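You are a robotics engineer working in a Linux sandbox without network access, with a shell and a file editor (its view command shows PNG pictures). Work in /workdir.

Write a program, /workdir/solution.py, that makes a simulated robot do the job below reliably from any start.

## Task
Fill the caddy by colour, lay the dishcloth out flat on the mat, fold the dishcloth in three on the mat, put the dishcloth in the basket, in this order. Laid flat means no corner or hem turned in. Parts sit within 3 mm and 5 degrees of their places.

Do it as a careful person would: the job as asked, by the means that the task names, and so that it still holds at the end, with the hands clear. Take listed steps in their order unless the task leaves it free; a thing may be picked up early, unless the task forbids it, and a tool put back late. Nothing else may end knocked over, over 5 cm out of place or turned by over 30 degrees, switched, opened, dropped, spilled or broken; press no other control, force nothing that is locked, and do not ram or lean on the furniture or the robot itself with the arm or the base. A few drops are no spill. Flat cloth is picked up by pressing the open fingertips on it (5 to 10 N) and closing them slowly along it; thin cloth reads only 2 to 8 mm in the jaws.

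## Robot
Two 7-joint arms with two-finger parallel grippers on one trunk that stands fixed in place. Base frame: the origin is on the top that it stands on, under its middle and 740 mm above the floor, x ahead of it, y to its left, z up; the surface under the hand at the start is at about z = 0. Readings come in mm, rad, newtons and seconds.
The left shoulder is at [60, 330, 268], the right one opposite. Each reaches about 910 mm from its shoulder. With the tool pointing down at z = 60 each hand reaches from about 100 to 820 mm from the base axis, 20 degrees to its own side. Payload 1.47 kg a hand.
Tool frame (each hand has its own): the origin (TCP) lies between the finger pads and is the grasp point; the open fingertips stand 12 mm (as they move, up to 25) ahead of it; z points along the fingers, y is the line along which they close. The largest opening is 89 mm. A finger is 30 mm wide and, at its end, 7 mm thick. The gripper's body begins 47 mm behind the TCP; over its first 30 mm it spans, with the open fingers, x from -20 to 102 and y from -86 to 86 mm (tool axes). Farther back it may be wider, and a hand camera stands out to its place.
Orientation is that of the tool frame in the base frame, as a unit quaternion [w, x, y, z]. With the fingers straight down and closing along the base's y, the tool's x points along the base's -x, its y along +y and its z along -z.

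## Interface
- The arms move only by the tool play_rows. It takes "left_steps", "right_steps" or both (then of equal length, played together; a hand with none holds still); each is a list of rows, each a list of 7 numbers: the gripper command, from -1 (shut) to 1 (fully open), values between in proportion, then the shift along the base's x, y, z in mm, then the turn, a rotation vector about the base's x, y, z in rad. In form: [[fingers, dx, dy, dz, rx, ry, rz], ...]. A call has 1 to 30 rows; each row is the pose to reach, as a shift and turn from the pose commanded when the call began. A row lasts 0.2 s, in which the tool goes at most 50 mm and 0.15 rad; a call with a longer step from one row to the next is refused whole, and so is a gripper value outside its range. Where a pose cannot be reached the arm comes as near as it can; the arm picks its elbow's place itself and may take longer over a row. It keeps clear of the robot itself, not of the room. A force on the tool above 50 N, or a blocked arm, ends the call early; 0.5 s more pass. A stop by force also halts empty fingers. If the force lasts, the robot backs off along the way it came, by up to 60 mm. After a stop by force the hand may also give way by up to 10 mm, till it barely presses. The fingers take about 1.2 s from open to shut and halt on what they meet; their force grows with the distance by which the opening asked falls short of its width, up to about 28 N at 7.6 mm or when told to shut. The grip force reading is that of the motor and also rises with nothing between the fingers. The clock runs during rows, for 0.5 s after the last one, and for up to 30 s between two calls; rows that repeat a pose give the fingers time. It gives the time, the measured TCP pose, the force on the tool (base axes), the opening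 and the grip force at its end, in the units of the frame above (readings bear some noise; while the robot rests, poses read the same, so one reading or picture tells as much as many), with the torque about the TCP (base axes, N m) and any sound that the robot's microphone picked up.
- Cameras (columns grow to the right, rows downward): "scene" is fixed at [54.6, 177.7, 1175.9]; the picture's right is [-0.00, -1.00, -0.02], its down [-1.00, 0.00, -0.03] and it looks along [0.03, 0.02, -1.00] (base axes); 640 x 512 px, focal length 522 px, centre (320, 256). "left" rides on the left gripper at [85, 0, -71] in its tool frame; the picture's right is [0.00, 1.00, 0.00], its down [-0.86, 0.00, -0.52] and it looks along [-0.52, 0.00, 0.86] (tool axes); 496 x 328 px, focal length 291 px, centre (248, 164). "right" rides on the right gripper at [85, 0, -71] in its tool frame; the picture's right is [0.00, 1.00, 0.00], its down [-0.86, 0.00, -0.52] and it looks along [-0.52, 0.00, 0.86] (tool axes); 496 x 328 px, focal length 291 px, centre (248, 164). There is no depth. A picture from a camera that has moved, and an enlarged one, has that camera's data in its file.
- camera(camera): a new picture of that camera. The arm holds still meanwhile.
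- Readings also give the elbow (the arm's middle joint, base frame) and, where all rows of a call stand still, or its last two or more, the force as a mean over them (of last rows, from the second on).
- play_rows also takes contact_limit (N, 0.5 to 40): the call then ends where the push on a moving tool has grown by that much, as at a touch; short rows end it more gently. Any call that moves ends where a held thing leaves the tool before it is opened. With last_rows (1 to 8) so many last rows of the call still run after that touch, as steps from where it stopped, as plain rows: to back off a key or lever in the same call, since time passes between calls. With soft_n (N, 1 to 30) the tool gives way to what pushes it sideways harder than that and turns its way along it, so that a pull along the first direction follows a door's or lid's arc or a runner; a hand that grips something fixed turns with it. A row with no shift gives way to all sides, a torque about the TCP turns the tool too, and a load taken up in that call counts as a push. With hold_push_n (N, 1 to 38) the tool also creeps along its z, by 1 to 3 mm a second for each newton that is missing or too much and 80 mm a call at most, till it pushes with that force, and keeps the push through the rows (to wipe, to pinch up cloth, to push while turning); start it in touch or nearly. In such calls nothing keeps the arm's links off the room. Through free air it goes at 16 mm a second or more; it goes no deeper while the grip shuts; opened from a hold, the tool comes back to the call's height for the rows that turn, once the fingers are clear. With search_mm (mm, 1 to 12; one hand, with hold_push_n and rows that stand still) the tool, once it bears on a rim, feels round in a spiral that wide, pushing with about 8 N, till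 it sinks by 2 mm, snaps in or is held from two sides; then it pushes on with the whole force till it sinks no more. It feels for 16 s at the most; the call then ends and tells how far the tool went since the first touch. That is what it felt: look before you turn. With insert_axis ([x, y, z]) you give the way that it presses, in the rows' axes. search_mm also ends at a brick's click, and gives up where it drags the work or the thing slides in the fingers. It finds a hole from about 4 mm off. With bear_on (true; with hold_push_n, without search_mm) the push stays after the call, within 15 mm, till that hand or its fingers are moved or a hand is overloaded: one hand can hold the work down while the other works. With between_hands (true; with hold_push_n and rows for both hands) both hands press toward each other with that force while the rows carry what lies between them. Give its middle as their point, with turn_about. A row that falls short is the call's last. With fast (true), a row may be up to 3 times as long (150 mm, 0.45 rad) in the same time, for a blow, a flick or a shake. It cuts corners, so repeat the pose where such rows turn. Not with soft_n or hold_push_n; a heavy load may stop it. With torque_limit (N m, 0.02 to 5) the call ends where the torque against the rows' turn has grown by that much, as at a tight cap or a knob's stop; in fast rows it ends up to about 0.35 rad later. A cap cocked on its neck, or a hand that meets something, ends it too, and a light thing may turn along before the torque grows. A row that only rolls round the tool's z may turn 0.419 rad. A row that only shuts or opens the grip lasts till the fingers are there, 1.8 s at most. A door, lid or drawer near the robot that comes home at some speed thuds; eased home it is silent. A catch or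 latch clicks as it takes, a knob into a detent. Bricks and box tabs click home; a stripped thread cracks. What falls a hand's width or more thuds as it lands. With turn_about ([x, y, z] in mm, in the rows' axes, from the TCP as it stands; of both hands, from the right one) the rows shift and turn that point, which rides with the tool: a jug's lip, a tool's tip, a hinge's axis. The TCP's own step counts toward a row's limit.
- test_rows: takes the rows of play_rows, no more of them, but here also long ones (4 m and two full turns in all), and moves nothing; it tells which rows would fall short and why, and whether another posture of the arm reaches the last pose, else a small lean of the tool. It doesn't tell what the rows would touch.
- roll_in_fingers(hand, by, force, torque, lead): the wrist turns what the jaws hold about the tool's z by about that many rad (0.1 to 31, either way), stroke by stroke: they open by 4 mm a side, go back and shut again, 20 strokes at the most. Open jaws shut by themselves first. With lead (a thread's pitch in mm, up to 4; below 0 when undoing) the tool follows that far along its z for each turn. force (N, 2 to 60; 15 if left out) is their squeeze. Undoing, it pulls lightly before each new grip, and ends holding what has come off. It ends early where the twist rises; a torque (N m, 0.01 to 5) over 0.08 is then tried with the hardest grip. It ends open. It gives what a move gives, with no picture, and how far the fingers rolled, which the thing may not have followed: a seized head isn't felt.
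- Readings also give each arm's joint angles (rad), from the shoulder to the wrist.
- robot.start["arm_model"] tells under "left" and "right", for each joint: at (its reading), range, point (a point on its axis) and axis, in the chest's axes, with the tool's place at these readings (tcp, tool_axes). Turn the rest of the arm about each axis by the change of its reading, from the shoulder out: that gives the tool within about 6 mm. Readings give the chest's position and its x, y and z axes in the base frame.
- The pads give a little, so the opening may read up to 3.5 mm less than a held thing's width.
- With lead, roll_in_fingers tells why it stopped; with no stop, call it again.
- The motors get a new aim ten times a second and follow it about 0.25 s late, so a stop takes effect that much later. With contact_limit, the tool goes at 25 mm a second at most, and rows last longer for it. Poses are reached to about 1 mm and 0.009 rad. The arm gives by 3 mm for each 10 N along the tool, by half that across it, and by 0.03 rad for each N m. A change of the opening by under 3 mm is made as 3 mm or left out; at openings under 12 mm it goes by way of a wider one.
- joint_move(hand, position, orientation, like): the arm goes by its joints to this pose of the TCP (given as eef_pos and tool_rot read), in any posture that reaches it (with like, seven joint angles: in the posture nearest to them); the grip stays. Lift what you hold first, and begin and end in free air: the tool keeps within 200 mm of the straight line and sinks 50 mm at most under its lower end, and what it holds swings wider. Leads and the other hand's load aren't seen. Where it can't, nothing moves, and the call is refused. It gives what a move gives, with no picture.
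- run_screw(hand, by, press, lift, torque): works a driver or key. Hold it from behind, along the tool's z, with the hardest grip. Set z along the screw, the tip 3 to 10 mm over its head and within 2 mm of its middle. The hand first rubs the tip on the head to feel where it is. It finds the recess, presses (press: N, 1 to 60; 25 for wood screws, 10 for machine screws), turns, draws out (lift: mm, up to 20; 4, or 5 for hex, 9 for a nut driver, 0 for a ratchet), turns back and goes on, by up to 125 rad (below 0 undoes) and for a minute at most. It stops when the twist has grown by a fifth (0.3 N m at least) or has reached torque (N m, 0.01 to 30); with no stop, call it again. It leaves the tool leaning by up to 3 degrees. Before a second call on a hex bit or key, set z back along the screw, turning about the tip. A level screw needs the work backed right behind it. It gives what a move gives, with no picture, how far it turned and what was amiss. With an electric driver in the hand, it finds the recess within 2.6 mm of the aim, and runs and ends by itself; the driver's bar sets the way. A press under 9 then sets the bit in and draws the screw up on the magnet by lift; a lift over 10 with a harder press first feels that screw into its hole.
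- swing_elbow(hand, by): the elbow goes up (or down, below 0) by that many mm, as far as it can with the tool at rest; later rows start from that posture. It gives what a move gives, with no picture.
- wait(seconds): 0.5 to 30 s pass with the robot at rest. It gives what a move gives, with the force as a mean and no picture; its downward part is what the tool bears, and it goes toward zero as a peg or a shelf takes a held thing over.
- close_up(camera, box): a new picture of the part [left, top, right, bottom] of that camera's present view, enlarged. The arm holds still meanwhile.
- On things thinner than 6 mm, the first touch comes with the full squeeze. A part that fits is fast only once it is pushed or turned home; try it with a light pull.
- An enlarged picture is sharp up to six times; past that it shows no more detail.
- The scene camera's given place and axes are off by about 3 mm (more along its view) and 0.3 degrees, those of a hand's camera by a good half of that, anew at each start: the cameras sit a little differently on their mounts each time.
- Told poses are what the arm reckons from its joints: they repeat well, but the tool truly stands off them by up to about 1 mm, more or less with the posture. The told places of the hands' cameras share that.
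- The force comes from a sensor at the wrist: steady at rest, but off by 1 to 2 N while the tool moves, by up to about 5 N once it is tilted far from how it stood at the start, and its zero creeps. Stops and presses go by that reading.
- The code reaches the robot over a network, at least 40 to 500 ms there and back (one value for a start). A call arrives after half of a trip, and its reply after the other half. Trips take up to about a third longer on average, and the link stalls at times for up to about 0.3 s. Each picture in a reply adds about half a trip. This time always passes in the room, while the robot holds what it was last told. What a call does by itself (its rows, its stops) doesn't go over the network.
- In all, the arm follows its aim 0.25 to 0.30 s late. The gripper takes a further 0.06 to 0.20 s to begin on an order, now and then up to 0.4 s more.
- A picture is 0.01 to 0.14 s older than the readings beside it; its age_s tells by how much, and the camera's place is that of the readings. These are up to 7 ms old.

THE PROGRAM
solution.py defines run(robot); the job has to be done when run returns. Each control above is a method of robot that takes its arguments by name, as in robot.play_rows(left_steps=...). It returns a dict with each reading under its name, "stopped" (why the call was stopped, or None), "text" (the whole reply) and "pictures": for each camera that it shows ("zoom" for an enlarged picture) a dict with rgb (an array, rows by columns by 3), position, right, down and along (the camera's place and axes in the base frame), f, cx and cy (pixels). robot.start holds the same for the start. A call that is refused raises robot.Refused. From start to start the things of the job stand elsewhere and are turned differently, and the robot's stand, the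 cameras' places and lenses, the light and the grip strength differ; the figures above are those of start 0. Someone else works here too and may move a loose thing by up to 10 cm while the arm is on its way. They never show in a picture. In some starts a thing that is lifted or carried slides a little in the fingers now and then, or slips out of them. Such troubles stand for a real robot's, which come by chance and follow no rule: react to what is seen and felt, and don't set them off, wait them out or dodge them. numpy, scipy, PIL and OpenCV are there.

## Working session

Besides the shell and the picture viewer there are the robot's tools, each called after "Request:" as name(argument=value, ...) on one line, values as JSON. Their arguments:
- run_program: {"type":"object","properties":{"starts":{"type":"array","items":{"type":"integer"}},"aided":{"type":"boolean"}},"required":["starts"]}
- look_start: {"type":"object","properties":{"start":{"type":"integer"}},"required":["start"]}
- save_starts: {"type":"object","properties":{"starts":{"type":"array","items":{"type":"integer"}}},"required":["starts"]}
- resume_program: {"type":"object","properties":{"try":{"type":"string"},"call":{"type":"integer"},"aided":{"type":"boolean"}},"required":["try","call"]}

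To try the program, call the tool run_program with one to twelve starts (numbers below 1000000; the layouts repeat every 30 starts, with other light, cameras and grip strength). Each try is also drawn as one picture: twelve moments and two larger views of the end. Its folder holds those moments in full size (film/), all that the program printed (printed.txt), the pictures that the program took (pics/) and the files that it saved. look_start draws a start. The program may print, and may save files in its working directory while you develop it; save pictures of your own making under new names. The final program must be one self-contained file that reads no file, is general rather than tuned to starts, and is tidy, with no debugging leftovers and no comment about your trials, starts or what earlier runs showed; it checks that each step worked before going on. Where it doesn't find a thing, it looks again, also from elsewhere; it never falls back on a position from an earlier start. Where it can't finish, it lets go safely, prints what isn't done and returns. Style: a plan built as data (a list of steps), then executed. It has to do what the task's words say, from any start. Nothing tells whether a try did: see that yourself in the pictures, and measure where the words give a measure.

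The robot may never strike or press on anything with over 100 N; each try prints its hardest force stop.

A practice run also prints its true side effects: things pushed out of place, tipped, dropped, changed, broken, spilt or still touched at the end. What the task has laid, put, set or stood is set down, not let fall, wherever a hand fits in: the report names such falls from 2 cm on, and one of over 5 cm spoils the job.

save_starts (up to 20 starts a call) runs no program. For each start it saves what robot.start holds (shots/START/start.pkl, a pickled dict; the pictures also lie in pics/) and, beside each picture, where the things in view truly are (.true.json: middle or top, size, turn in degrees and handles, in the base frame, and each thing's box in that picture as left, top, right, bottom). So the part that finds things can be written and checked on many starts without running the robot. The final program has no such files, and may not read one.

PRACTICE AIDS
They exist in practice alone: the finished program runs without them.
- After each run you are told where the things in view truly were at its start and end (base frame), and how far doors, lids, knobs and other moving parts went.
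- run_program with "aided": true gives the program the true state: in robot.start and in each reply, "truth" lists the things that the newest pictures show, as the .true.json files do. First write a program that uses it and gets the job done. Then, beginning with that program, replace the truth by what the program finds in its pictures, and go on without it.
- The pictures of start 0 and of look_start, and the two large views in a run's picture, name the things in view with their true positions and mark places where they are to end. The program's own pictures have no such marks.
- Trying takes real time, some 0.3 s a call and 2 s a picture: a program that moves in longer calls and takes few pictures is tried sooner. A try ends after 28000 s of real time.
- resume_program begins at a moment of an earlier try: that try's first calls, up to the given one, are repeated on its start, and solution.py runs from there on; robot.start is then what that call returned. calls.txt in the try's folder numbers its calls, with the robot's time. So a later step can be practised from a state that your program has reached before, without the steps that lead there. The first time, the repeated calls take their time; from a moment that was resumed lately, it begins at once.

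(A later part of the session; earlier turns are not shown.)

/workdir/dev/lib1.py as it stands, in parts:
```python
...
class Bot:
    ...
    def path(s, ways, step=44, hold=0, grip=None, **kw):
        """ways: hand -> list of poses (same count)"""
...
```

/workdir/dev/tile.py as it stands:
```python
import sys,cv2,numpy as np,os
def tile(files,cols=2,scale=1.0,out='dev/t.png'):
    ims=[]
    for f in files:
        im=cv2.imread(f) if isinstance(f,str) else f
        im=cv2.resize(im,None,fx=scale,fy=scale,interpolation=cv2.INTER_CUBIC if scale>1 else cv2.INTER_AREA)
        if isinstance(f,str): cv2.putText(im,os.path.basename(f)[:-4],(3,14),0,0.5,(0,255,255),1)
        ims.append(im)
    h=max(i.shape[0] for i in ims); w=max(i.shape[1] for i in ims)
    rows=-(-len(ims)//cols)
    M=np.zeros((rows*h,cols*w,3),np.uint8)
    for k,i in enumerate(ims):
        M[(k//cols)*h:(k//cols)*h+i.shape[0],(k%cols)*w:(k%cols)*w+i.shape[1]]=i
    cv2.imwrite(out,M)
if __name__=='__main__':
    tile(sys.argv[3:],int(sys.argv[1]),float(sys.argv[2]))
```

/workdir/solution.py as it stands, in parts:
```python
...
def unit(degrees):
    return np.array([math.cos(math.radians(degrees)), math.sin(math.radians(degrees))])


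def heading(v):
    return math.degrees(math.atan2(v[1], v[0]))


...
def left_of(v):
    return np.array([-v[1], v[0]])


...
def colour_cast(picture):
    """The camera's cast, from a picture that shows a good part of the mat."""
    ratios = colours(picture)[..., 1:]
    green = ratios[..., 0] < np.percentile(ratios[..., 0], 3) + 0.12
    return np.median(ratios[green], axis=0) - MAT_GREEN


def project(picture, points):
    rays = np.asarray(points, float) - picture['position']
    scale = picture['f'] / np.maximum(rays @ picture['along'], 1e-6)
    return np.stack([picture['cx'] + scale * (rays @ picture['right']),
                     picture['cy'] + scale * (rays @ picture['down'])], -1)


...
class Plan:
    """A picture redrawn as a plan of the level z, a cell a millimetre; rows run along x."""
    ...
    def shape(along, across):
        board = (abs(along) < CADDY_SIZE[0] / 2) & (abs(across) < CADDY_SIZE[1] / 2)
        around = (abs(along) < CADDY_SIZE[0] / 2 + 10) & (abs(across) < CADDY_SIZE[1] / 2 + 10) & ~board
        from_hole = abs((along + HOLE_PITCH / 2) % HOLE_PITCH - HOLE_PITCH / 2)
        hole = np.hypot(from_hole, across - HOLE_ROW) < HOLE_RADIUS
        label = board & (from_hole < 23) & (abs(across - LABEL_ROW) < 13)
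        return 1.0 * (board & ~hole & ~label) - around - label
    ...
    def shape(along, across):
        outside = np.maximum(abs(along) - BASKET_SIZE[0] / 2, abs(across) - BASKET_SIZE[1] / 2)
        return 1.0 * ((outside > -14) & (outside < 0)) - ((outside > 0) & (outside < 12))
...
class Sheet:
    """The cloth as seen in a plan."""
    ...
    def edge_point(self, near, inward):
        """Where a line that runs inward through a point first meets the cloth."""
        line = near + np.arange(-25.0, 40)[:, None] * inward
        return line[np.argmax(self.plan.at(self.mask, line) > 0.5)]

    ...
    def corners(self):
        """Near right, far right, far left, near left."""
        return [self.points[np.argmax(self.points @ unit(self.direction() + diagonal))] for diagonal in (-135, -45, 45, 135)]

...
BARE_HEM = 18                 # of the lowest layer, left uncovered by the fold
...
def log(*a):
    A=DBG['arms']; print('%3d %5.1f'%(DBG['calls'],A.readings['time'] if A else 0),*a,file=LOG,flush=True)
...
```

View /workdir/dev/t.png

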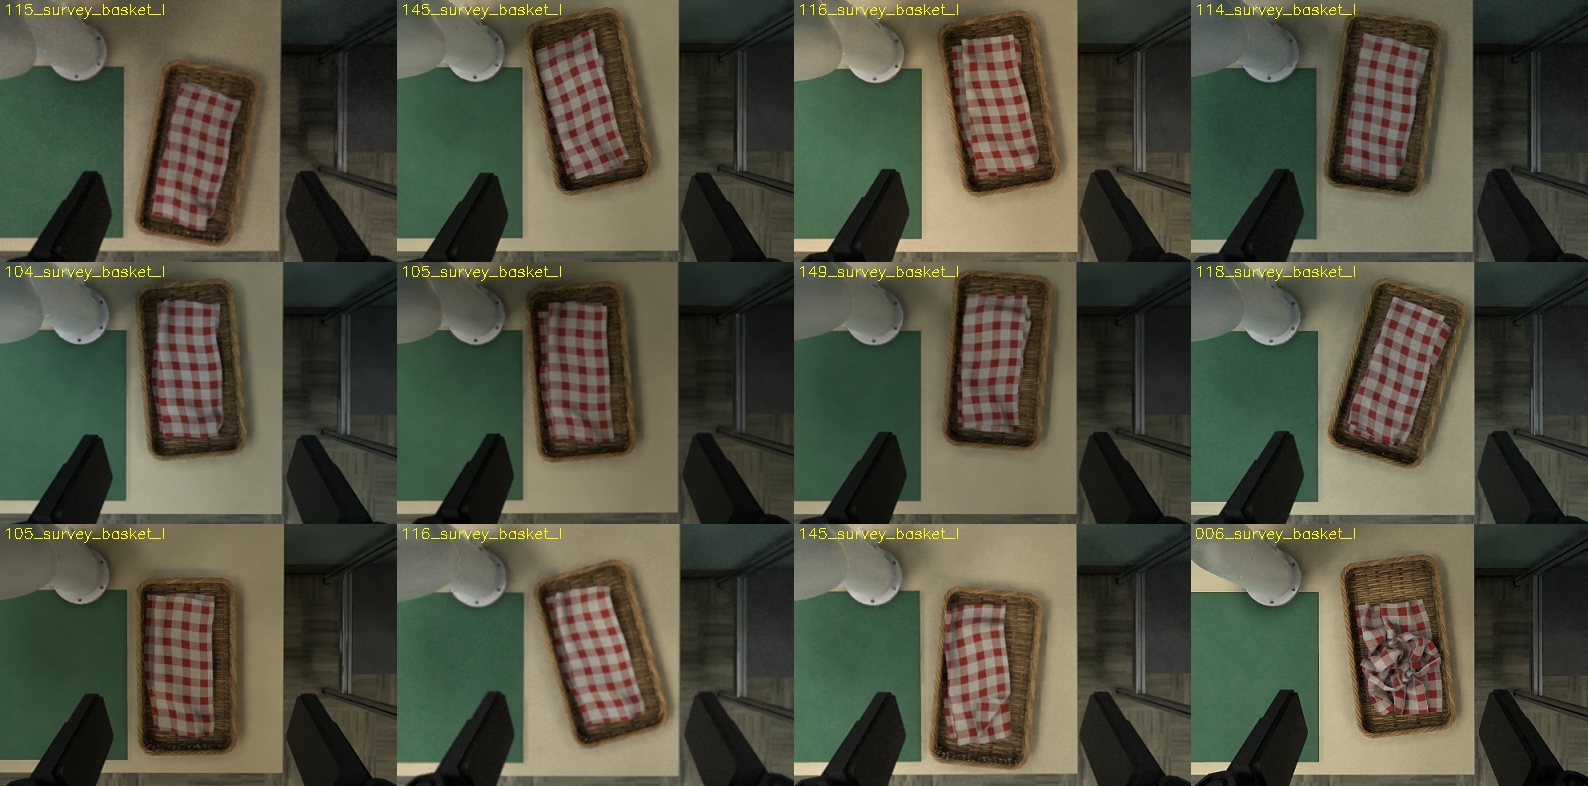

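```bash
cd /workdir; for d in runs/051_start*; do echo == $d; grep -E "hems|pic .*slide" -A4 $d/log.txt | grep -E "hems|jaws right.*hold_push|pic .*slide|missing" | cut -c1-190; done 2>/dev/null | head -90
```

```text
== runs/051_start0
 62 146.7 hems [np.float64(1.9999999999999716), np.float64(-9.0)]
 71 163.6 pic 071_slide_r [[449, 179, 4], [450, 19, 5], [159, 2, 10], [160, 147, 28]] [160 292 146 292] open 0.39 top 28.0
 74 169.9 jaws right [ 378.    22.     4.1 -175.     0.    -3.2] F [-2.8 -3.2  8.8] gap 0.0 {'hold_push_n': 7}
 77 177.4 pic 077_slide_r [[512, 150, -1], [521, -8, -13], [234, -36, 9], [226, 108, 29]] [159 289 146 291] open 0.39 top 29.0
 83 186.5 pic 083_slide_r [[512, 150, -1], [522, -8, -10], [234, -36, 9], [226, 108, 29]] [159 290 146 291] open 0.39 top 29.0
 86 193.1 jaws right [ 441.   -12.     4.1 -174.     0.2   -3.1] F [-3.7 -1.7  9. ] gap 0.0 {'hold_push_n': 7}
 88 196.5 pic 088_slide_r [[523, 143, -11], [518, -11, -32], [248, -42, 9], [238, 101, 29]] [156 275 145 291] open 0.39 top 29.0
== runs/051_start10
104 245.9 hems [np.float64(-22.0), np.float64(-5.000000000000057)]
113 265.4 pic 113_slide_r [[170, 148, 30], [165, 0, 15], [454, -10, 6], [458, 137, 4]] [149 289 147 289] open 0.38 top 30.0
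116 272.3 jaws right [ 393.8   -3.1    3.9 -182.6   -0.2   -3. ] F [-3.3 -2.4  8.6] gap 0.0 {'hold_push_n': 7}
118 278.7 pic 118_slide_r [[224, 104, 32], [234, -42, 15], [519, -30, -12], [508, 117, 0]] [147 287 148 286] open 0.38 top 32.0
== runs/051_start12
 63 164.2 hems [np.float64(1.0), np.float64(-18.0)]
 72 183.8 pic 072_slide_r [[419, 171, 4], [423, 6, 5], [133, 4, 4], [135, 131, 27]] [165 290 129 288] open 0.38 top 27.0
 75 191.1 jaws right [ 378.9   16.2    5.  -175.4    0.    -3. ] F [-3.3 -2.3  8.6] gap 0.0 {'hold_push_n': 7}
 78 199.1 pic 078_slide_r [[482, 141, 1], [498, -23, 3], [204, -32, 4], [199, 98, 25]] [165 294 132 287] open 0.39 top 25.0
 84 209.6 pic 084_slide_r [[482, 141, 1], [497, -23, 3], [204, -32, 4], [199, 98, 26]] [165 293 132 287] open 0.39 top 26.0
 87 216.8 jaws right [ 423.4  -17.9    4.8 -174.8    0.3   -3.4] F [-3.4 -3.   8.5] gap 0.0 {'hold_push_n': 7}
 89 221.5 pic 089_slide_r [[513, 128, -6], [519, -33, -29], [245, -54, 4], [233, 75, 25]] [163 277 131 287] open 0.37 top 25.0
== runs/051_start14
 62 149.3 hems [np.float64(4.0), np.float64(-10.0)]
 71 167.2 pic 071_slide_r [[449, 183, 4], [457, 23, 9], [167, -3, 9], [162, 144, 29]] [160 291 148 291] open 0.39 top 29.0
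 74 173.8 jaws right [ 385.5   20.2    3.5 -172.5    0.4   -2.7] F [-2.1 -0.3  7.7] gap 0.0 {'hold_push_n': 7}
 76 180.4 pic 076_slide_r [[500, 160, 1], [522, 4, -12], [236, -43, 6], [219, 101, 30]] [158 290 147 289] open 0.39 top 30.0
 82 190.1 pic 082_slide_r [[500, 160, 1], [522, 3, -8], [236, -43, 6], [219, 101, 30]] [159 290 147 289] open 0.39 top 30.0
 85 196.6 jaws right [ 442.8  -10.6    3.6 -169.3    0.6   -3.2] F [-3.7 -2.7  9.8] gap 0.0 {'hold_push_n': 7}
 87 200.1 pic 087_slide_r [[512, 154, -5], [521, 0, -32], [255, -53, 6], [234, 90, 30]] [157 274 147 287] open 0.38 top 30.0
== runs/051_start15
 62 145.4 hems [np.float64(2.9999999999999716), np.float64(-1.0)]
 71 162.8 pic 071_slide_r [[447, 182, 4], [451, 19, 6], [157, 12, 9], [161, 139, 24]] [163 294 128 290] open 0.37 top 31.0
 74 169.5 jaws right [ 384.6   25.2    4.1 -175.4    0.5   -3.1] F [-2.  -3.4 10.1] gap 0.0 {'hold_push_n': 7}
 77 177.1 pic 077_slide_r [[515, 152, -6], [519, -8, -20], [237, -29, 8], [232, 98, 23]] [161 284 128 290] open 0.37 top 30.0
== runs/051_start19
 63 152.3 hems [np.float64(-3.0), np.float64(-5.0)]
 72 169.4 pic 072_slide_r [[453, 169, 6], [449, 16, 4], [156, 14, 10], [164, 144, 30]] [153 293 132 291] open 0.38 top 32.0
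 75 175.8 jaws right [ 381.9   20.5    4.1 -176.6    0.2   -3. ] F [-2.6 -3.4  9. ] gap 0.0 {'hold_push_n': 7}
 78 183.4 pic 078_slide_r [[518, 141, -2], [521, -10, -15], [235, -32, 10], [232, 98, 30]] [152 288 132 291] open 0.37 top 32.0
== runs/051_start22
 96 224.2 hems [np.float64(-17.0), np.float64(-10.999999999999943)]
105 242.5 pic 105_slide_r [[138, 124, 24], [146, 3, 11], [437, -14, 4], [427, 131, 21]] [122 292 146 289] open 0.37 top 24.0
108 249.0 jaws right [ 382.2   -5.     4.2 -180.5    0.2   -3. ] F [-2.  -2.4  7.8] gap 0.0 {'hold_push_n': 7}
111 256.6 pic 111_slide_r [[175, 95, 26], [192, -27, 11], [485, -32, 5], [462, 114, 21]] [124 293 149 288] open 0.37 top 26.0
117 267.2 pic 117_slide_r [[175, 95, 26], [192, -27, 11], [485, -32, 5], [462, 114, 21]] [124 293 149 288] open 0.37 top 26.0
120 273.7 jaws right [ 409.8  -24.8    4.2 -180.2    0.3   -2.6] F [-1.6 -0.4  7.3] gap 0.0 {'hold_push_n': 7}
122 279.0 pic 122_slide_r [[214, 65, 27], [235, -53, 11], [523, -46, -9], [498, 101, 16]] [121 289 151 286] open 0.37 top 27.0
== runs/051_start24
 65 152.3 hems [np.float64(-1.0000000000000284), np.float64(-23.000000000000057)]
 74 171.3 pic 074_slide_r [[427, 174, 4], [440, 10, 5], [153, -2, 13], [144, 127, 24]] [165 287 130 288] open 0.37 top 24.0
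 77 177.6 jaws right [ 379.5   15.7    3.9 -174.5    0.5   -3.1] F [-1.8 -1.6  8.6] gap 0.0 {'hold_push_n': 7}
 80 185.2 pic 080_slide_r [[482, 147, 1], [515, -14, -2], [223, -42, 8], [201, 89, 15]] [164 294 133 287] open 0.38 top 22.0
 86 194.3 pic 086_slide_r [[482, 147, 1], [514, -14, -2], [223, -42, 8], [201, 89, 15]] [164 293 133 287] open 0.38 top 22.0
 89 200.8 jaws right [ 430.9  -20.3    3.9 -171.4    0.5   -3.2] F [-3.4 -3.7  9.5] gap 0.0 {'hold_push_n': 7}
 91 204.8 pic 091_slide_r [[506, 137, 1], [520, -22, -34], [251, -57, 8], [225, 73, 15]] [163 274 133 289] open 0.37 top 22.0
== runs/051_start4
 63 161.2 hems [np.float64(-12.0), np.float64(-16.0)]
 72 181.5 pic 072_slide_r [[450, 162, 16], [453, 11, 9], [162, 1, 11], [160, 138, 19]] [151 291 137 291] open 0.38 top 22.0
 75 188.8 jaws right [ 378.6   15.8    3.5 -177.4    0.1   -3. ] F [-3.3 -3.4  9. ] gap 0.0 {'hold_push_n': 7}
 78 197.0 pic 078_slide_r [[514, 134, -1], [522, -16, -16], [237, -42, 10], [227, 95, 19]] [151 287 138 290] open 0.38 top 21.0
== runs/051_start6
 63 153.1 hems [np.float64(-3.999999999999943), np.float64(-9.0)]
 72 170.7 pic 072_slide_r [[444, 176, 12], [448, 26, 4], [154, 9, 9], [158, 140, 28]] [150 295 132 289] open 0.37 top 30.0
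 75 177.0 jaws right [ 379.5   26.9    3.2 -173.9    0.5   -2.8] F [-3.6 -2.2  8.6] gap 0.0 {'hold_push_n': 7}
 78 184.6 pic 078_slide_r [[507, 148, 2], [519, 0, -12], [235, -40, 8], [226, 92, 28]] [149 287 134 288] open 0.37 top 30.0
 84 195.8 pic 084_slide_r [[507, 148, 2], [520, 0, -11], [235, -40, 8], [226, 92, 28]] [149 288 134 288] open 0.37 top 30.0
 87 203.0 jaws right [ 442.3   -9.4    3.2 -170.4    0.2   -2.6] F [-5.2 -2.2 10.3] gap 0.0 {'hold_push_n': 7}
 89 206.4 pic 089_slide_r [[520, 144, -6], [516, -3, -34], [251, -47, 8], [240, 84, 28]] [150 272 133 288] open 0.36 top 30.0
== runs/051_start7
 93 240.7 hems [np.float64(-18.0), np.float64(-1.0)]
102 261.1 pic 102_slide_r [[160, 150, 20], [161, 8, 14], [446, -7, 6], [453, 144, 6]] [142 286 151 293] open 0.38 top 27.0
105 268.4 jaws right [ 380.9    2.3    3.5 -180.9    0.3   -3. ] F [-3.7 -3.2 10. ] gap 0.0 {'hold_push_n': 7}
107 275.3 pic 107_slide_r [[204, 110, 20], [220, -32, 14], [504, -17, 2], [465, 131, 8]] [143 285 153 262] open 0.36 top 30.0
113 286.5 pic 113_slide_r [[204, 110, 20], [220, -32, 14], [504, -17, 4], [465, 131, 8]] [143 285 153 262] open 0.36 top 30.0
116 294.0 jaws right [ 428.3  -23.7    3.5 -175.2    0.3   -2.7] F [-3.4 -1.5  9.4] gap 0.0 {'hold_push_n': 7}
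118 298.3 pic 118_slide_r [[229, 93, 19], [249, -48, 14], [518, -18, -22], [474, 124, 6]] [142 273 151 247] open 0.34 top 29.0
== runs/051_start9
 63 147.0 hems [np.float64(2.9999999999999716), np.float64(0.9999999999999716)]
 72 164.4 pic 072_slide_r [[446, 185, 4], [447, 27, 11], [156, 12, 9], [162, 140, 15]] [158 291 128 288] open 0.37 top 35.0
 75 170.8 jaws right [ 388.8   27.     4.5 -173.9    0.6   -3.1] F [-2.3 -2.6  8.2] gap 0.0 {'hold_push_n': 7}
 77 177.5 pic 077_slide_r [[454, 178, 4], [449, 25, 5], [159, 15, 15], [185, 95, 21]] [153 290  84 282] open 0.37 top 27.0
```

```bash
cd /workdir; cat > dev/v_hem.py <<'E'
import sys,pickle,glob,cv2,numpy as np
sys.path.insert(0,'/workdir'); sys.path.insert(0,'/workdir/dev')
import solution as S
from tile import tile
ims=[]
for f in sys.argv[1:]:
    p,t=pickle.load(open(f,'rb'))
    o=np.array([130,-50]); xy=o+np.indices((760,520)).transpose(1,2,0)*0.5
    px=S.project(p,np.dstack([xy,np.full(xy.shape[:2],8)])).astype(np.float32)-0.5
    im=cv2.remap(p['rgb'][...,::-1].copy(),px,None,cv2.INTER_CUBIC)[::-1,::-1].copy()
    im=np.clip(im*(230/np.percentile(im,99)),0,255).astype(np.uint8)
    cv2.putText(im,f.split('/')[1][4:]+' '+f.split('/')[2][:3],(3,24),0,0.8,(0,255,255),2)
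    ims.append(im)
tile(ims,6,0.62)
E
fs=""; for d in runs/051_start*; do f=$(ls $d/*_slide_r.pkl | head -1); n=$(basename $f | cut -c1-3); g=$(ls $d/*survey_mat_r.pkl | awk -v n=$n -F/ '{if (substr($3,1,3)+0<n+0) l=$0} END{print l}'); fs="$fs $g"; done; python3 dev/v_hem.py $fs
```

```text
(no output)
```

View /workdir/dev/t.png

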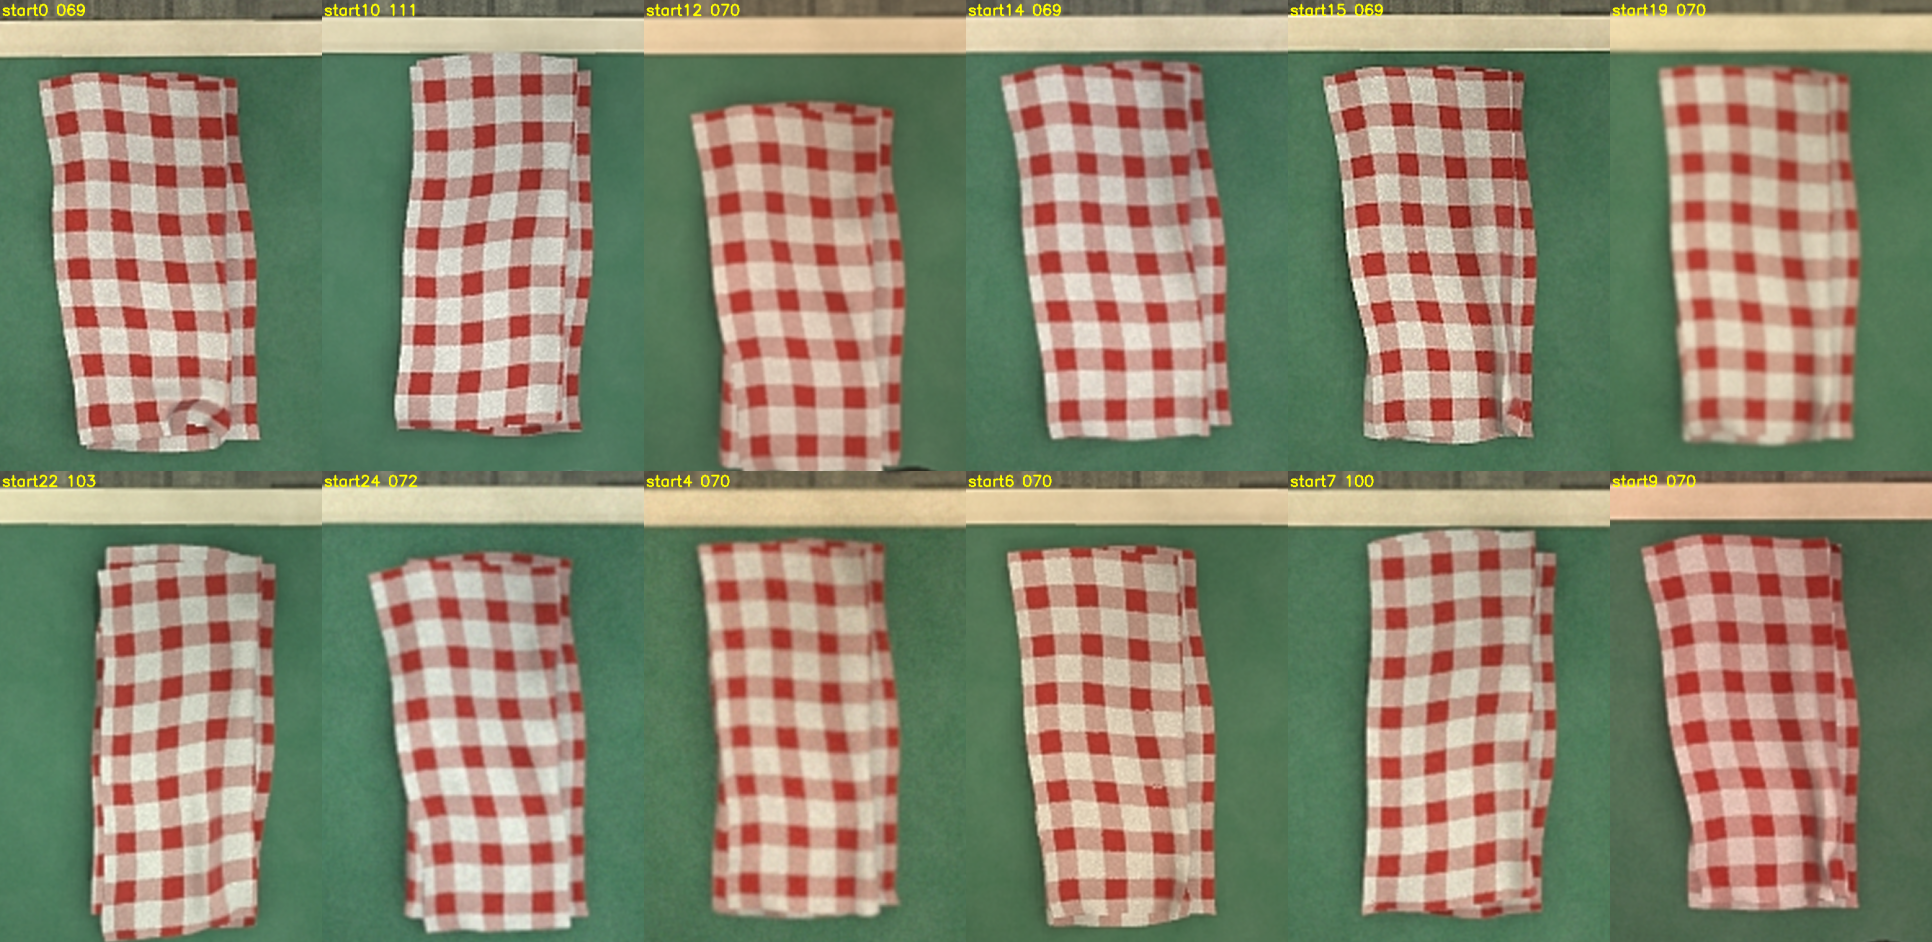

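```bash
cd /workdir; cat > dev/land.py <<'E'
import sys,pickle,glob,numpy as np,re
sys.path.insert(0,'/workdir')
import solution as S
for d in sorted(glob.glob('runs/%s_start*'%sys.argv[1])):
    fs=sorted(glob.glob(d+'/*survey_basket_l.pkl'))
    p,t=pickle.load(open(fs[-1],'rb'))
    T={x['name']:x for x in t if isinstance(x,dict)}
    b=[v for k,v in T.items() if 'basket' in k][0]; c=T['dishcloth']
    yaw=(b['yaw']+45)%90-45; ax=S.unit(yaw); m=np.array(b['centre'][:2])
    def rel(C):
        C=np.array(C,float); r=np.c_[(C[:,:2]-m)@ax,(C[:,:2]-m)@S.left_of(ax),C[:,2]]
        o=np.argsort(r[:,0]); n=r[o[:2]]; f=r[o[2:]]
        return np.r_[n[np.argsort(n[:,1])],f[np.argsort(f[:,1])]].round().astype(int).tolist()
    print(d[9:].ljust(8),'nr nl fr fl',rel(c['own_corners']),c['lies_open'],c['top_z'])
    if len(sys.argv)>2:
        for line in open(d+'/log.txt'):
            mm=re.search(r' (over|taut|laid).*?(\[\[.*\]\])',line)
            if mm: print('     ',mm.group(1),rel(eval(mm.group(2))))
E
python3 dev/land.py 051 1
```

```text
Traceback (most recent call last):
  File "/workdir/dev/land.py", line 9, in <module>
    yaw=(b['yaw']+45)%90-45; ax=S.unit(yaw); m=np.array(b['centre'][:2])
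                                                        ~^^^^^^^^^^
KeyError: 'centre'
```

```bash
cd /workdir; python3 - <<'E'
import pickle,glob
p,t=pickle.load(open(sorted(glob.glob('runs/051_start0/*survey_basket_l.pkl'))[-1],'rb'))
for x in t: print(x)
E
```

```text
{'name': 'mint tin', 'centre': [223.0, -126.0, 36.0], 'size': [40.0, 40.0, 72.0], 'yaw': 129.0, 'tilt': 0, 'foot_top_z': [0.0, 72.0]}
{'name': 'assam tin', 'centre': [440.0, -123.0, 36.0], 'size': [40.0, 40.0, 72.0], 'yaw': 40.0, 'tilt': 0, 'foot_top_z': [0.0, 72.0]}
{'name': 'rooibos tin', 'centre': [100.0, -140.0, 36.0], 'size': [40.0, 40.0, 72.0], 'yaw': 160.0, 'tilt': 0, 'foot_top_z': [0.0, 72.0]}
{'name': 'camomile tin', 'centre': [358.0, -137.0, 36.0], 'size': [40.0, 40.0, 72.0], 'yaw': 84.0, 'tilt': 0, 'foot_top_z': [0.0, 72.0]}
{'name': 'jasmine tin', 'centre': [293.0, -125.0, 36.0], 'size': [40.0, 40.0, 72.0], 'yaw': 100.0, 'tilt': 0, 'foot_top_z': [0.0, 72.0]}
{'name': 'dishcloth', 'centre': [283.0, 585.0, 16.0], 'corners': [[441.0, 609.0, 10.0], [167.0, 688.0, 19.0], [122.0, 564.0, 11.0], [409.0, 499.0, 21.0]], 'top_z': 45.0, 'own_corners': [[441.0, 609.0, 10.0], [383.0, 491.0, 12.0], [122.0, 564.0, 11.0], [169.0, 683.0, 27.0]], 'lies_open': 0.33}
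{'name': 'mat', 'top': [280.0, 180.0, 3.0], 'size': [500.0, 380.0], 'yaw': 90.0}
{'name': 'cloth basket', 'top': [278.0, 592.0, 8.0], 'size': [176.0, 336.0], 'yaw': 80.0}
{'name': 'tea caddy', 'centre': [295.0, -225.0, 14.0], 'size': [88.0, 300.0, 28.0], 'yaw': 90.0, 'tilt': 0, 'foot_top_z': [0.0, 28.0]}
{'name': 'basket', 'centre': [278.0, 592.0, 21.0], 'size': [210.0, 370.0, 42.0], 'yaw': 80.0, 'tilt': 0, 'foot_top_z': [0.0, 42.0]}
```

```bash
cd /workdir; sed -i "s/b=\[v for k,v in T.items() if 'basket' in k\]\[0\]/b=T['basket']/" dev/land.py; python3 dev/land.py 051 1
```

```text
start0   nr nl fr fl [[-149, -55, 11], [-123, 71, 27], [121, -81, 12], [158, 45, 10]] 0.33 45.0
      over [[-145, -70, 79], [-186, 63, 99], [-109, -42, 350], [-99, 51, 367]]
      taut [[-150, -55, 10], [-123, 70, 29], [130, -71, 33], [160, 45, 53]]
      laid [[-149, -55, 11], [-124, 71, 27], [131, -62, 11], [155, 36, 11]]
start10  nr nl fr fl [[-140, -76, 14], [-150, 39, 27], [142, -78, 12], [136, 61, 9]] 0.34 37.0
      over [[-152, -80, 80], [-164, 42, 71], [-131, -73, 370], [-141, 75, 355]]
      taut [[-140, -76, 14], [-149, 41, 30], [124, -95, 73], [138, 43, 41]]
      laid [[-140, -76, 14], [-150, 39, 27], [135, -73, 32], [136, 55, 13]]
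start12  nr nl fr fl [[-144, -77, 9], [-139, 55, 31], [150, -78, 10], [146, 57, 9]] 0.37 39.0
      over [[-149, -77, 86], [-166, 67, 88], [-139, -79, 378], [-147, 86, 372]]
      taut [[-144, -76, 9], [-139, 55, 31], [132, -99, 79], [148, 52, 55]]
      laid [[-144, -77, 9], [-139, 55, 31], [143, -75, 32], [146, 56, 9]]
start14  nr nl fr fl [[-145, -50, 9], [-128, 65, 30], [127, -5, 13], [153, 52, 10]] 0.34 37.0
      over [[-144, -56, 78], [-179, 75, 96], [-118, -53, 353], [-97, 50, 368]]
      taut [[-145, -49, 9], [-129, 65, 30], [127, -20, 50], [155, 49, 52]]
      laid [[-145, -50, 9], [-129, 65, 30], [126, -6, 11], [151, 44, 9]]
start15  nr nl fr fl [[-159, -56, 11], [-130, 62, 31], [134, -79, 12], [146, 43, 9]] 0.35 43.0
      over [[-178, 64, 90], [-170, 83, 378], [-136, -77, 364], [-145, -68, 76]]
      taut [[-159, -56, 10], [-128, 59, 32], [120, -98, 65], [144, 57, 66]]
      laid [[-159, -56, 11], [-130, 62, 31], [132, -74, 21], [146, 42, 9]]
start19  nr nl fr fl [[-140, -80, 16], [-132, 66, 37], [139, -77, 9], [155, 60, 13]] 0.37 37.0
      over [[-141, -84, 80], [-160, 64, 84], [-115, -55, 363], [-133, 76, 375]]
      taut [[-141, -80, 14], [-132, 66, 37], [123, -92, 64], [144, 51, 64]]
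      laid [[-139, -80, 17], [-132, 66, 37], [137, -65, 22], [152, 61, 21]]
start22  nr nl fr fl [[-112, -52, 20], [-147, 52, 23], [139, -74, 9], [132, 59, 10]] 0.35 39.0
      over [[-205, 9, 322], [-171, 43, 69], [-134, -73, 370], [-146, -64, 78]]
      taut [[-112, -51, 21], [-147, 52, 23], [123, -93, 72], [123, 53, 56]]
      laid [[-112, -52, 20], [-147, 52, 23], [136, -68, 28], [132, 55, 12]]
start24  nr nl fr fl [[-118, -61, 24], [-147, 62, 23], [140, -48, 9], [143, 59, 9]] 0.35 37.0
      over [[-166, 75, 84], [-168, 88, 371], [-148, -77, 376], [-159, -59, 87]]
      taut [[-119, -62, 23], [-146, 62, 23], [138, -59, 43], [142, 60, 52]]
      laid [[-117, -61, 24], [-146, 62, 23], [139, -43, 10], [141, 54, 9]]
start4   nr nl fr fl [[-156, -84, 14], [-135, 59, 30], [135, -74, 14], [151, 54, 10]] 0.36 38.0
      over [[-152, -80, 82], [-158, 60, 90], [-140, -68, 370], [-140, 81, 377]]
      taut [[-158, -83, 14], [-136, 60, 29], [116, -92, 74], [143, 52, 64]]
      laid [[-156, -84, 14], [-135, 59, 30], [131, -67, 30], [148, 48, 18]]
start6   nr nl fr fl [[-149, -82, 13], [-131, 55, 31], [143, -71, 9], [152, 58, 9]] 0.35 47.0
      over [[-160, 58, 89], [-154, 83, 378], [-151, -84, 90], [-140, -65, 375]]
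      taut [[-151, -80, 13], [-130, 56, 31], [126, -86, 75], [146, 54, 63]]
      laid [[-149, -82, 13], [-131, 55, 31], [132, -64, 36], [150, 53, 15]]
start7   nr nl fr fl [[-146, -96, 33], [-160, 27, 16], [142, -65, 9], [47, -16, 19]] 0.34 48.0
      over [[-209, 9, 307], [-160, 14, 59], [-150, -109, 89], [-139, -58, 373]]
      taut [[-146, -96, 34], [-160, 28, 15], [131, -71, 62], [42, -26, 38]]
      laid [[-146, -96, 34], [-160, 27, 16], [133, -54, 33], [43, -13, 18]]
start9   nr nl fr fl [[-102, -82, 9], [-98, 66, 9], [144, -54, 13], [154, 79, 9]] 0.32 54.0
```

```bash
cd /workdir; for d in runs/051_start*; do echo $d $(grep -E " span " $d/log.txt | awk '{printf "%d ",$4}'); done; cat runs/051_start9/printed.txt | cut -c1-200; grep -n "" runs/051_start9/log.txt | sed -n '/080_survey/,$p' | cut -c1-170 | head -50
```

```text
runs/051_start0 380
runs/051_start10 408 383
runs/051_start12 388
runs/051_start14 387
runs/051_start15 388
runs/051_start19 387
runs/051_start22 237 379
runs/051_start24 370
runs/051_start4 381
runs/051_start6 384
runs/051_start7 379 383
runs/051_start9 386 505
Done: find the mat
20 ([80, 166, 200, 279, 399, 412, 3259], 0.54) [[212, 346, 4], [193, -57, 5], [344, 97, 4], [242, 396, 5]] [403 216 316  58] open 0.55 top 39.0
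52 ([290, 296, 300, 411, 415, 420, 735], 0.98) [[441, 423, 4], [455, 6, 10], [169, -18, 16], [153, 394, 8]] [417 287 412 289] open 1.0 top 16.0
Done: lay the dishcloth out flat
60 SHORT right [ 189.1  269.4   23.2 -177.1    0.1    0.8] [ 189.5  265.    16.  -177.1    0.2    0. ]
70 ([299, 304, 307, 135, 151, 161, 773], 0.36) [[446, 185, 4], [447, 27, 11], [156, 12, 9], [162, 140, 15]] [158 291 128 288] open 0.37 top 35.0
Done: fold the dishcloth in three
81 ([293, 320, 329, 121, 142, 153, 684], 0.36) [[454, 178, 4], [449, 25, 5], [159, 15, 15], [185, 95, 21]] [153 290  84 282] open 0.37 top 27.0
Setback: the fold came apart
113 ([32, 158, 216, 185, 337, 475, 3211], 0.55) [[175, 439, 7], [402, 112, 8], [183, -78, 9], [373, 258, 10]] [398 290 386 268] open 0.58 top 21.0
Setback: the cloth slipped out of the fingers or the way was blocked
Not done: lay the dishcloth out flat
Not done: fold the dishcloth in three
Not done: put the dishcloth in the basket
```

```bash
cd /workdir; awk '$1>=81' runs/051_start9/log.txt | cut -c1-150 | grep -v "^ *[0-9]* *[0-9.]* jaws" | sed -n '1,75p' | cut -c1-130 | sed -e 's/ q .*//' ; ls runs/051_start9/*.png
```

```text
 81 182.9 pic 081_survey_mat_r [[454, 178, 4], [449, 25, 5], [159, 15, 15], [185, 95, 21]] [153 290  84 282] open 0.37 top 27.0
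 81 182.9 ([293, 320, 329, 121, 142, 153, 684], 0.36) [[454, 178, 4], [449, 25, 5], [159, 15, 15], [185, 95, 21]] [153 290  84 282
 81 182.9 pairs [(78, array([212., -28.]), array([479.,  26.])), (81, array([159.,  10.]), array([479.,  26.])), (126, array([159.
 82 187.1 move right [ 179.7   25.   149.5 -187.1    0.2   -0. ] F [ 0.4 -0.2 -0.3] gap 46.4
 83 187.1 pic 083_pinch_corner_r [[454, 178, 4], [449, 25, 5], [159, 15, 15], [185, 95, 21]] [153 290  84 282] open 0.37 top 27.0
 83 187.1 corner [159.  10.] [153.  16.]
 84 188.6 move right [ 164.1   27.7   61.7 -172.8    0.1   -0.1] F [ 0.2  0.3 -0.2] gap 46.4
 85 191.2 move right [ 164.1   27.6   13.8 -172.5   -0.5    0.1] F [ 0.2  0.3 -0.3] gap 46.4
 88 197.6 move right [ 164.4   27.2   17.2 -172.4   -0.3   -0. ] F [ 0.8  0.2 -0.5] gap 2.3
 89 202.6 move left [ 444.6  151.7  150.2 -258.9    0.1    0.2] F [-0.4 -0.3 -0.1] gap 46.4
 90 202.6 pic 090_pinch_corner_l [[455, 179, 4], [448, 24, 6], [156, 27, 19], [179, 90, 25]] [155 292  67 291] open 0.36 top 34.0
 90 202.6 corner [459. 171.] [454. 179.]
 91 204.1 move left [ 444.1  161.6   60.9 -252.6    0.1   -0.2] F [ 0.   0.  -0.2] gap 46.4
 92 206.7 move left [ 444.1  163.6   14.4 -252.5   -0.3   -0. ] F [-0.2 -0.1  0.1] gap 46.4
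 95 213.2 move left [ 444.9  163.1   20.4 -252.2   -0.1   -0.1] F [-0.2  0.2 -0.1] gap 2.7
 96 214.7 move left [ 444.8  163.3   81.5 -252.2    0.1   -0.1] F [-0.3  0.  -0.2] gap 2.7
 96 214.7 move right [ 164.8   27.6   77.4 -172.5   -0.3   -0. ] F [ 0.5  0.2 -0.6] gap 2.3
 97 218.1 move left [ 448.   338.4  328.5 -270.     0.     0.2] F [-0.2 -0.3 -0.3] gap 2.7
 97 218.1 move right [448.1  36.9 330.3 -89.9  -0.3   0.2] F [ 0.4  0.1 -0.5] gap 2.3
 99 230.6 STOP stopped in row 25 (right hand): the force on the tool changed by as much as was asked; the commanded pose now 
 99 230.6 move right [ 447.8 -176.2  330.   -89.9   -0.3    0.3] F [ 0.2  1.9 -0.7] gap 2.3
 99 230.6 span 505.65875946056906
100 237.1 move left [ 195.3  440.9   24.1 -269.9  -13.8  -11.4] F [-0.3 -1.6  0.2] gap 2.7
100 237.1 move right [195.4 -65.3  24.3 -90.1   0.4  -0.2] F [ 0.5  1.5 -0.1] gap 2.3
102 240.6 move left [ 194.8  440.9  103.9 -270.   -20.1  -16.7] F [-0.2 -0.2  0.3] gap 59.7
102 240.6 move right [195.  -65.1 104.3 -90.2   0.4  -0.1] F [ 0.5 -0.6 -0.1] gap 59.7
103 243.1 move left [ 206.7  441.1   25.4 -270.1  -14.5  -18.9] F [-0.2 -0.1  0.4] gap 0.0
104 245.2 STOP stopped in row 7 (left hand): the force on the tool changed by as much as was asked; the commanded pose now li
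104 245.2 move left [ 207.2  441.2    5.2 -270.2  -14.2  -17.9] F [-0.5 -0.4  1.7] gap 0.0
105 247.7 move left [ 145.3  440.2    6.7 -269.7  -13.4  -18.4] F [0.  0.  0.1] gap 0.0
106 249.1 move left [ 194.5  441.6  110.2 -270.   -17.1  -20.5] F [-0.3  0.  -0.1] gap 0.0
107 251.6 move right [206.3 -65.   25.5 -90.   -0.3   0. ] F [ 0.2  0.5 -0.2] gap 0.0
108 253.1 STOP stopped in row 5 (right hand): the force on the tool changed by as much as was asked; the commanded pose now l
108 253.1 move right [207.3 -65.   15.9 -90.    0.2  -0.1] F [0.4 0.  1.3] gap 0.0
109 255.6 move right [145.8 -65.4  17.5 -90.1  -0.1   0.1] F [ 0.2 -0.1 -0.5] gap 0.0
110 256.9 move right [194.7 -65.4 110.1 -90.6   0.2  -0. ] F [ 0.3  0.1 -0.1] gap 0.0
111 261.3 move left [ 380.3  559.8  219.9 -139.9   -0.2    0.2] F [-0.3 -0.4  0. ] gap 0.0
112 264.0 move right [320.6 157.8 413.7 -89.7  -0.3  30.9] F [ 0.5 -0.2 -0.9] gap 88.9
113 264.0 pic 113_survey_mat_r [[175, 439, 7], [402, 112, 8], [183, -78, 9], [373, 258, 10]] [398 290 386 268] open 0.58 top 21.0
113 264.0 ([32, 158, 216, 185, 337, 475, 3211], 0.55) [[175, 439, 7], [402, 112, 8], [183, -78, 9], [373, 258, 10]] [398 290 386 2
113 264.0 pairs [(46, array([399., 103.]), array([170., 435.])), (57, array([374., 259.]), array([170., 435.])), (58, array([185.,
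114 266.6 move right [375.  110.8 151.2 -64.1   0.2   0.3] F [ 0.1 -0.1  0.1] gap 46.0
115 266.6 pic 115_pinch_corner_r [[175, 439, 7], [402, 112, 8], [183, -78, 9], [373, 258, 10]] [398 290 386 268] open 0.58 top 21.
115 266.6 corner [399. 103.] [403. 109.]
116 268.1 move right [385.6 112.5  60.1 -53.7  -0.2  -0.2] F [ 0.4 -0.1 -0.5] gap 46.0
117 270.7 move right [385.4 112.2  14.  -53.7   0.1   0.1] F [ 0.3 -0.2 -0.3] gap 46.0
120 277.1 move right [385.4 112.5  19.8 -53.4   0.1  -0.1] F [ 0.3  0.3 -0.4] gap 2.3
121 280.3 move right [547.8 -68.4  59.4 -53.4   0.    0. ] F [ 0.   0.4 -0.6] gap 2.3
122 282.6 move left [ 346.3  257.8  149.9 -196.3   -5.2    1.4] F [-0.2 -0.5  0. ] gap 46.0
123 282.6 pic 123_pinch_corner_l [[454, 318, 7], [554, -75, 61], [309, -117, 1], [376, 257, 4]] [409 256 380  99] open 0.69 top 73
123 282.6 corner [354.5 282.1] [419. 298.]
124 283.9 move left [ 413.2  274.8  150.2 -195.9   -0.4   -0.5] F [-0.4 -0.3 -0.3] gap 46.0
125 283.9 pic 125_pinch_corner_l [[454, 318, 7], [554, -75, 61], [309, -117, 1], [376, 257, 4]] [409 256 380  99] open 0.69 top 74
125 283.9 corner [419. 298.] [453. 318.]
126 285.4 move left [ 448.8  303.4   61.5 -196.     0.2    0.1] F [-0.1 -0.4  0. ] gap 46.0
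127 288.0 move left [ 448.9  303.4   14.3 -196.     0.2    0.1] F [-0.1 -0.2  0. ] gap 46.0
130 299.2 move left [ 448.2  303.5   19.4 -196.2   -0.1    0.1] F [ 0.2 -0.3 -0.2] gap 0.8
131 300.4 STOP stopped in row 3 (left hand): the held thing left the tool; the commanded pose is now the measured one
131 300.4 move left [ 448.6  303.1   76.2 -196.2    0.     0.2] F [-0.2 -0.7  0. ] gap 0.0
131 300.4 move right [547.6 -67.8 117.2 -53.4   0.    0. ] F [ 0.5 -0.2 -0.4] gap 2.3
133 303.5 move left [ 448.3  303.3  156.4 -196.2    0.     0.2] F [-0.2 -0.4 -0.2] gap 49.8
134 305.8 move left [ 379.5  560.4  219.6 -140.1   -0.2   -0.2] F [-0.2  0.   0.1] gap 49.8
136 313.4 move right [ 347.9  233.2   15.8 -134.9    0.    -0.1] F [ 0.4  0.  -0.3] gap 2.3
138 316.4 move right [ 347.6  232.5   95.1 -134.9    0.     0. ] F [ 0.2 -0.4 -1. ] gap 49.8
runs/051_start9/003_survey_mat_r.png
runs/051_start9/006_survey_basket_l.png
runs/051_start9/008_pinch_corner_l.png
runs/051_start9/020_survey_mat_r.png
runs/051_start9/022_pinch_corner_r.png
runs/051_start9/030_pinch_corner_l.png
runs/051_start9/052_survey_mat_r.png
runs/051_start9/055_fold_l.png
runs/051_start9/062_fold_l.png
runs/051_start9/063_fold_r.png
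runs/051_start9/070_survey_mat_r.png
runs/051_start9/072_slide_r.png
runs/051_start9/077_slide_r.png
runs/051_start9/081_survey_mat_r.png
runs/051_start9/083_pinch_corner_r.png
runs/051_start9/090_pinch_corner_l.png
runs/051_start9/113_survey_mat_r.png
runs/051_start9/115_pinch_corner_r.png
runs/051_start9/123_pinch_corner_l.png
runs/051_start9/125_pinch_corner_l.png
runs/051_start9/film.png
```

```bash
cd /workdir; cat > dev/g1.py <<'E'
import sys,pickle,glob,numpy as np
sys.path.insert(0,'/workdir')
from solution import *
for d in sorted(glob.glob('runs/051_start*')):
    n=sorted(glob.glob(d+'/*fold_l.pkl'))[0].split('/')[-1][:3]
    f=[g for g in sorted(glob.glob(d+'/*survey_mat_r.pkl')) if g.split('/')[-1][:3]<n][-1]
    p,t=pickle.load(open(f,'rb'))
    sheet=Sheet(Plan(p,colour_cast(p),(300,180),(280,380),5))
    near_right, far_right, far_left, near_left = sheet.corners()
    along = unit(heading(near_left + far_left - near_right - far_right)); out=-left_of(along)
    right, left = (np.mean([sheet.edge_point(p, inward) for p in np.linspace(near, far, 5)[1:-1]], axis=0)
                   for near, far, inward in ((near_right, far_right, along), (near_left, far_left, -along)))
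    reach = (left - right) @ along * 2 / 3 + BARE_HEM / 3
    old=right@along+reach
    res=[]
    for r,l,inw,ins in ((far_right,far_left,-out,22),(near_right,near_left,out,36)):
        a=sheet.edge_point(r+ins*inw,along); b=sheet.edge_point(l+ins*inw,-along)
        res+=[round((b-a)@along),round((a/3+2*b/3)@along+6-old),round(b@along-old)]
    print(d[9:].ljust(8),round((left-right)@along),round(heading(along)-90),'far L,shift,c',res[:3],'near',res[3:], round(sheet.area,3))
E
python3 dev/g1.py
```

```text
start0   412 1 far L,shift,c [418, 9, 143] near [411, -3, 128] 0.979
start10  410 1 far L,shift,c [413, -2, 130] near [410, 7, 138] 0.968
start12  409 -4 far L,shift,c [416, 10, 143] near [405, -6, 123] 0.934
start14  414 1 far L,shift,c [419, 10, 144] near [411, -3, 128] 0.977
start15  415 1 far L,shift,c [420, 9, 143] near [413, -3, 128] 0.986
start19  413 1 far L,shift,c [417, 10, 143] near [411, -4, 127] 0.974
start22  412 -2 far L,shift,c [416, 0, 133] near [406, 5, 134] 0.973
start24  405 -3 far L,shift,c [414, 12, 144] near [398, -8, 119] 0.932
start4   410 1 far L,shift,c [414, 9, 141] near [409, -2, 128] 0.965
start6   414 3 far L,shift,c [419, 10, 144] near [414, -5, 127] 0.985
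start7   414 2 far L,shift,c [418, -2, 131] near [410, 9, 140] 0.985
start9   414 3 far L,shift,c [420, 11, 145] near [412, -3, 129] 0.979
```

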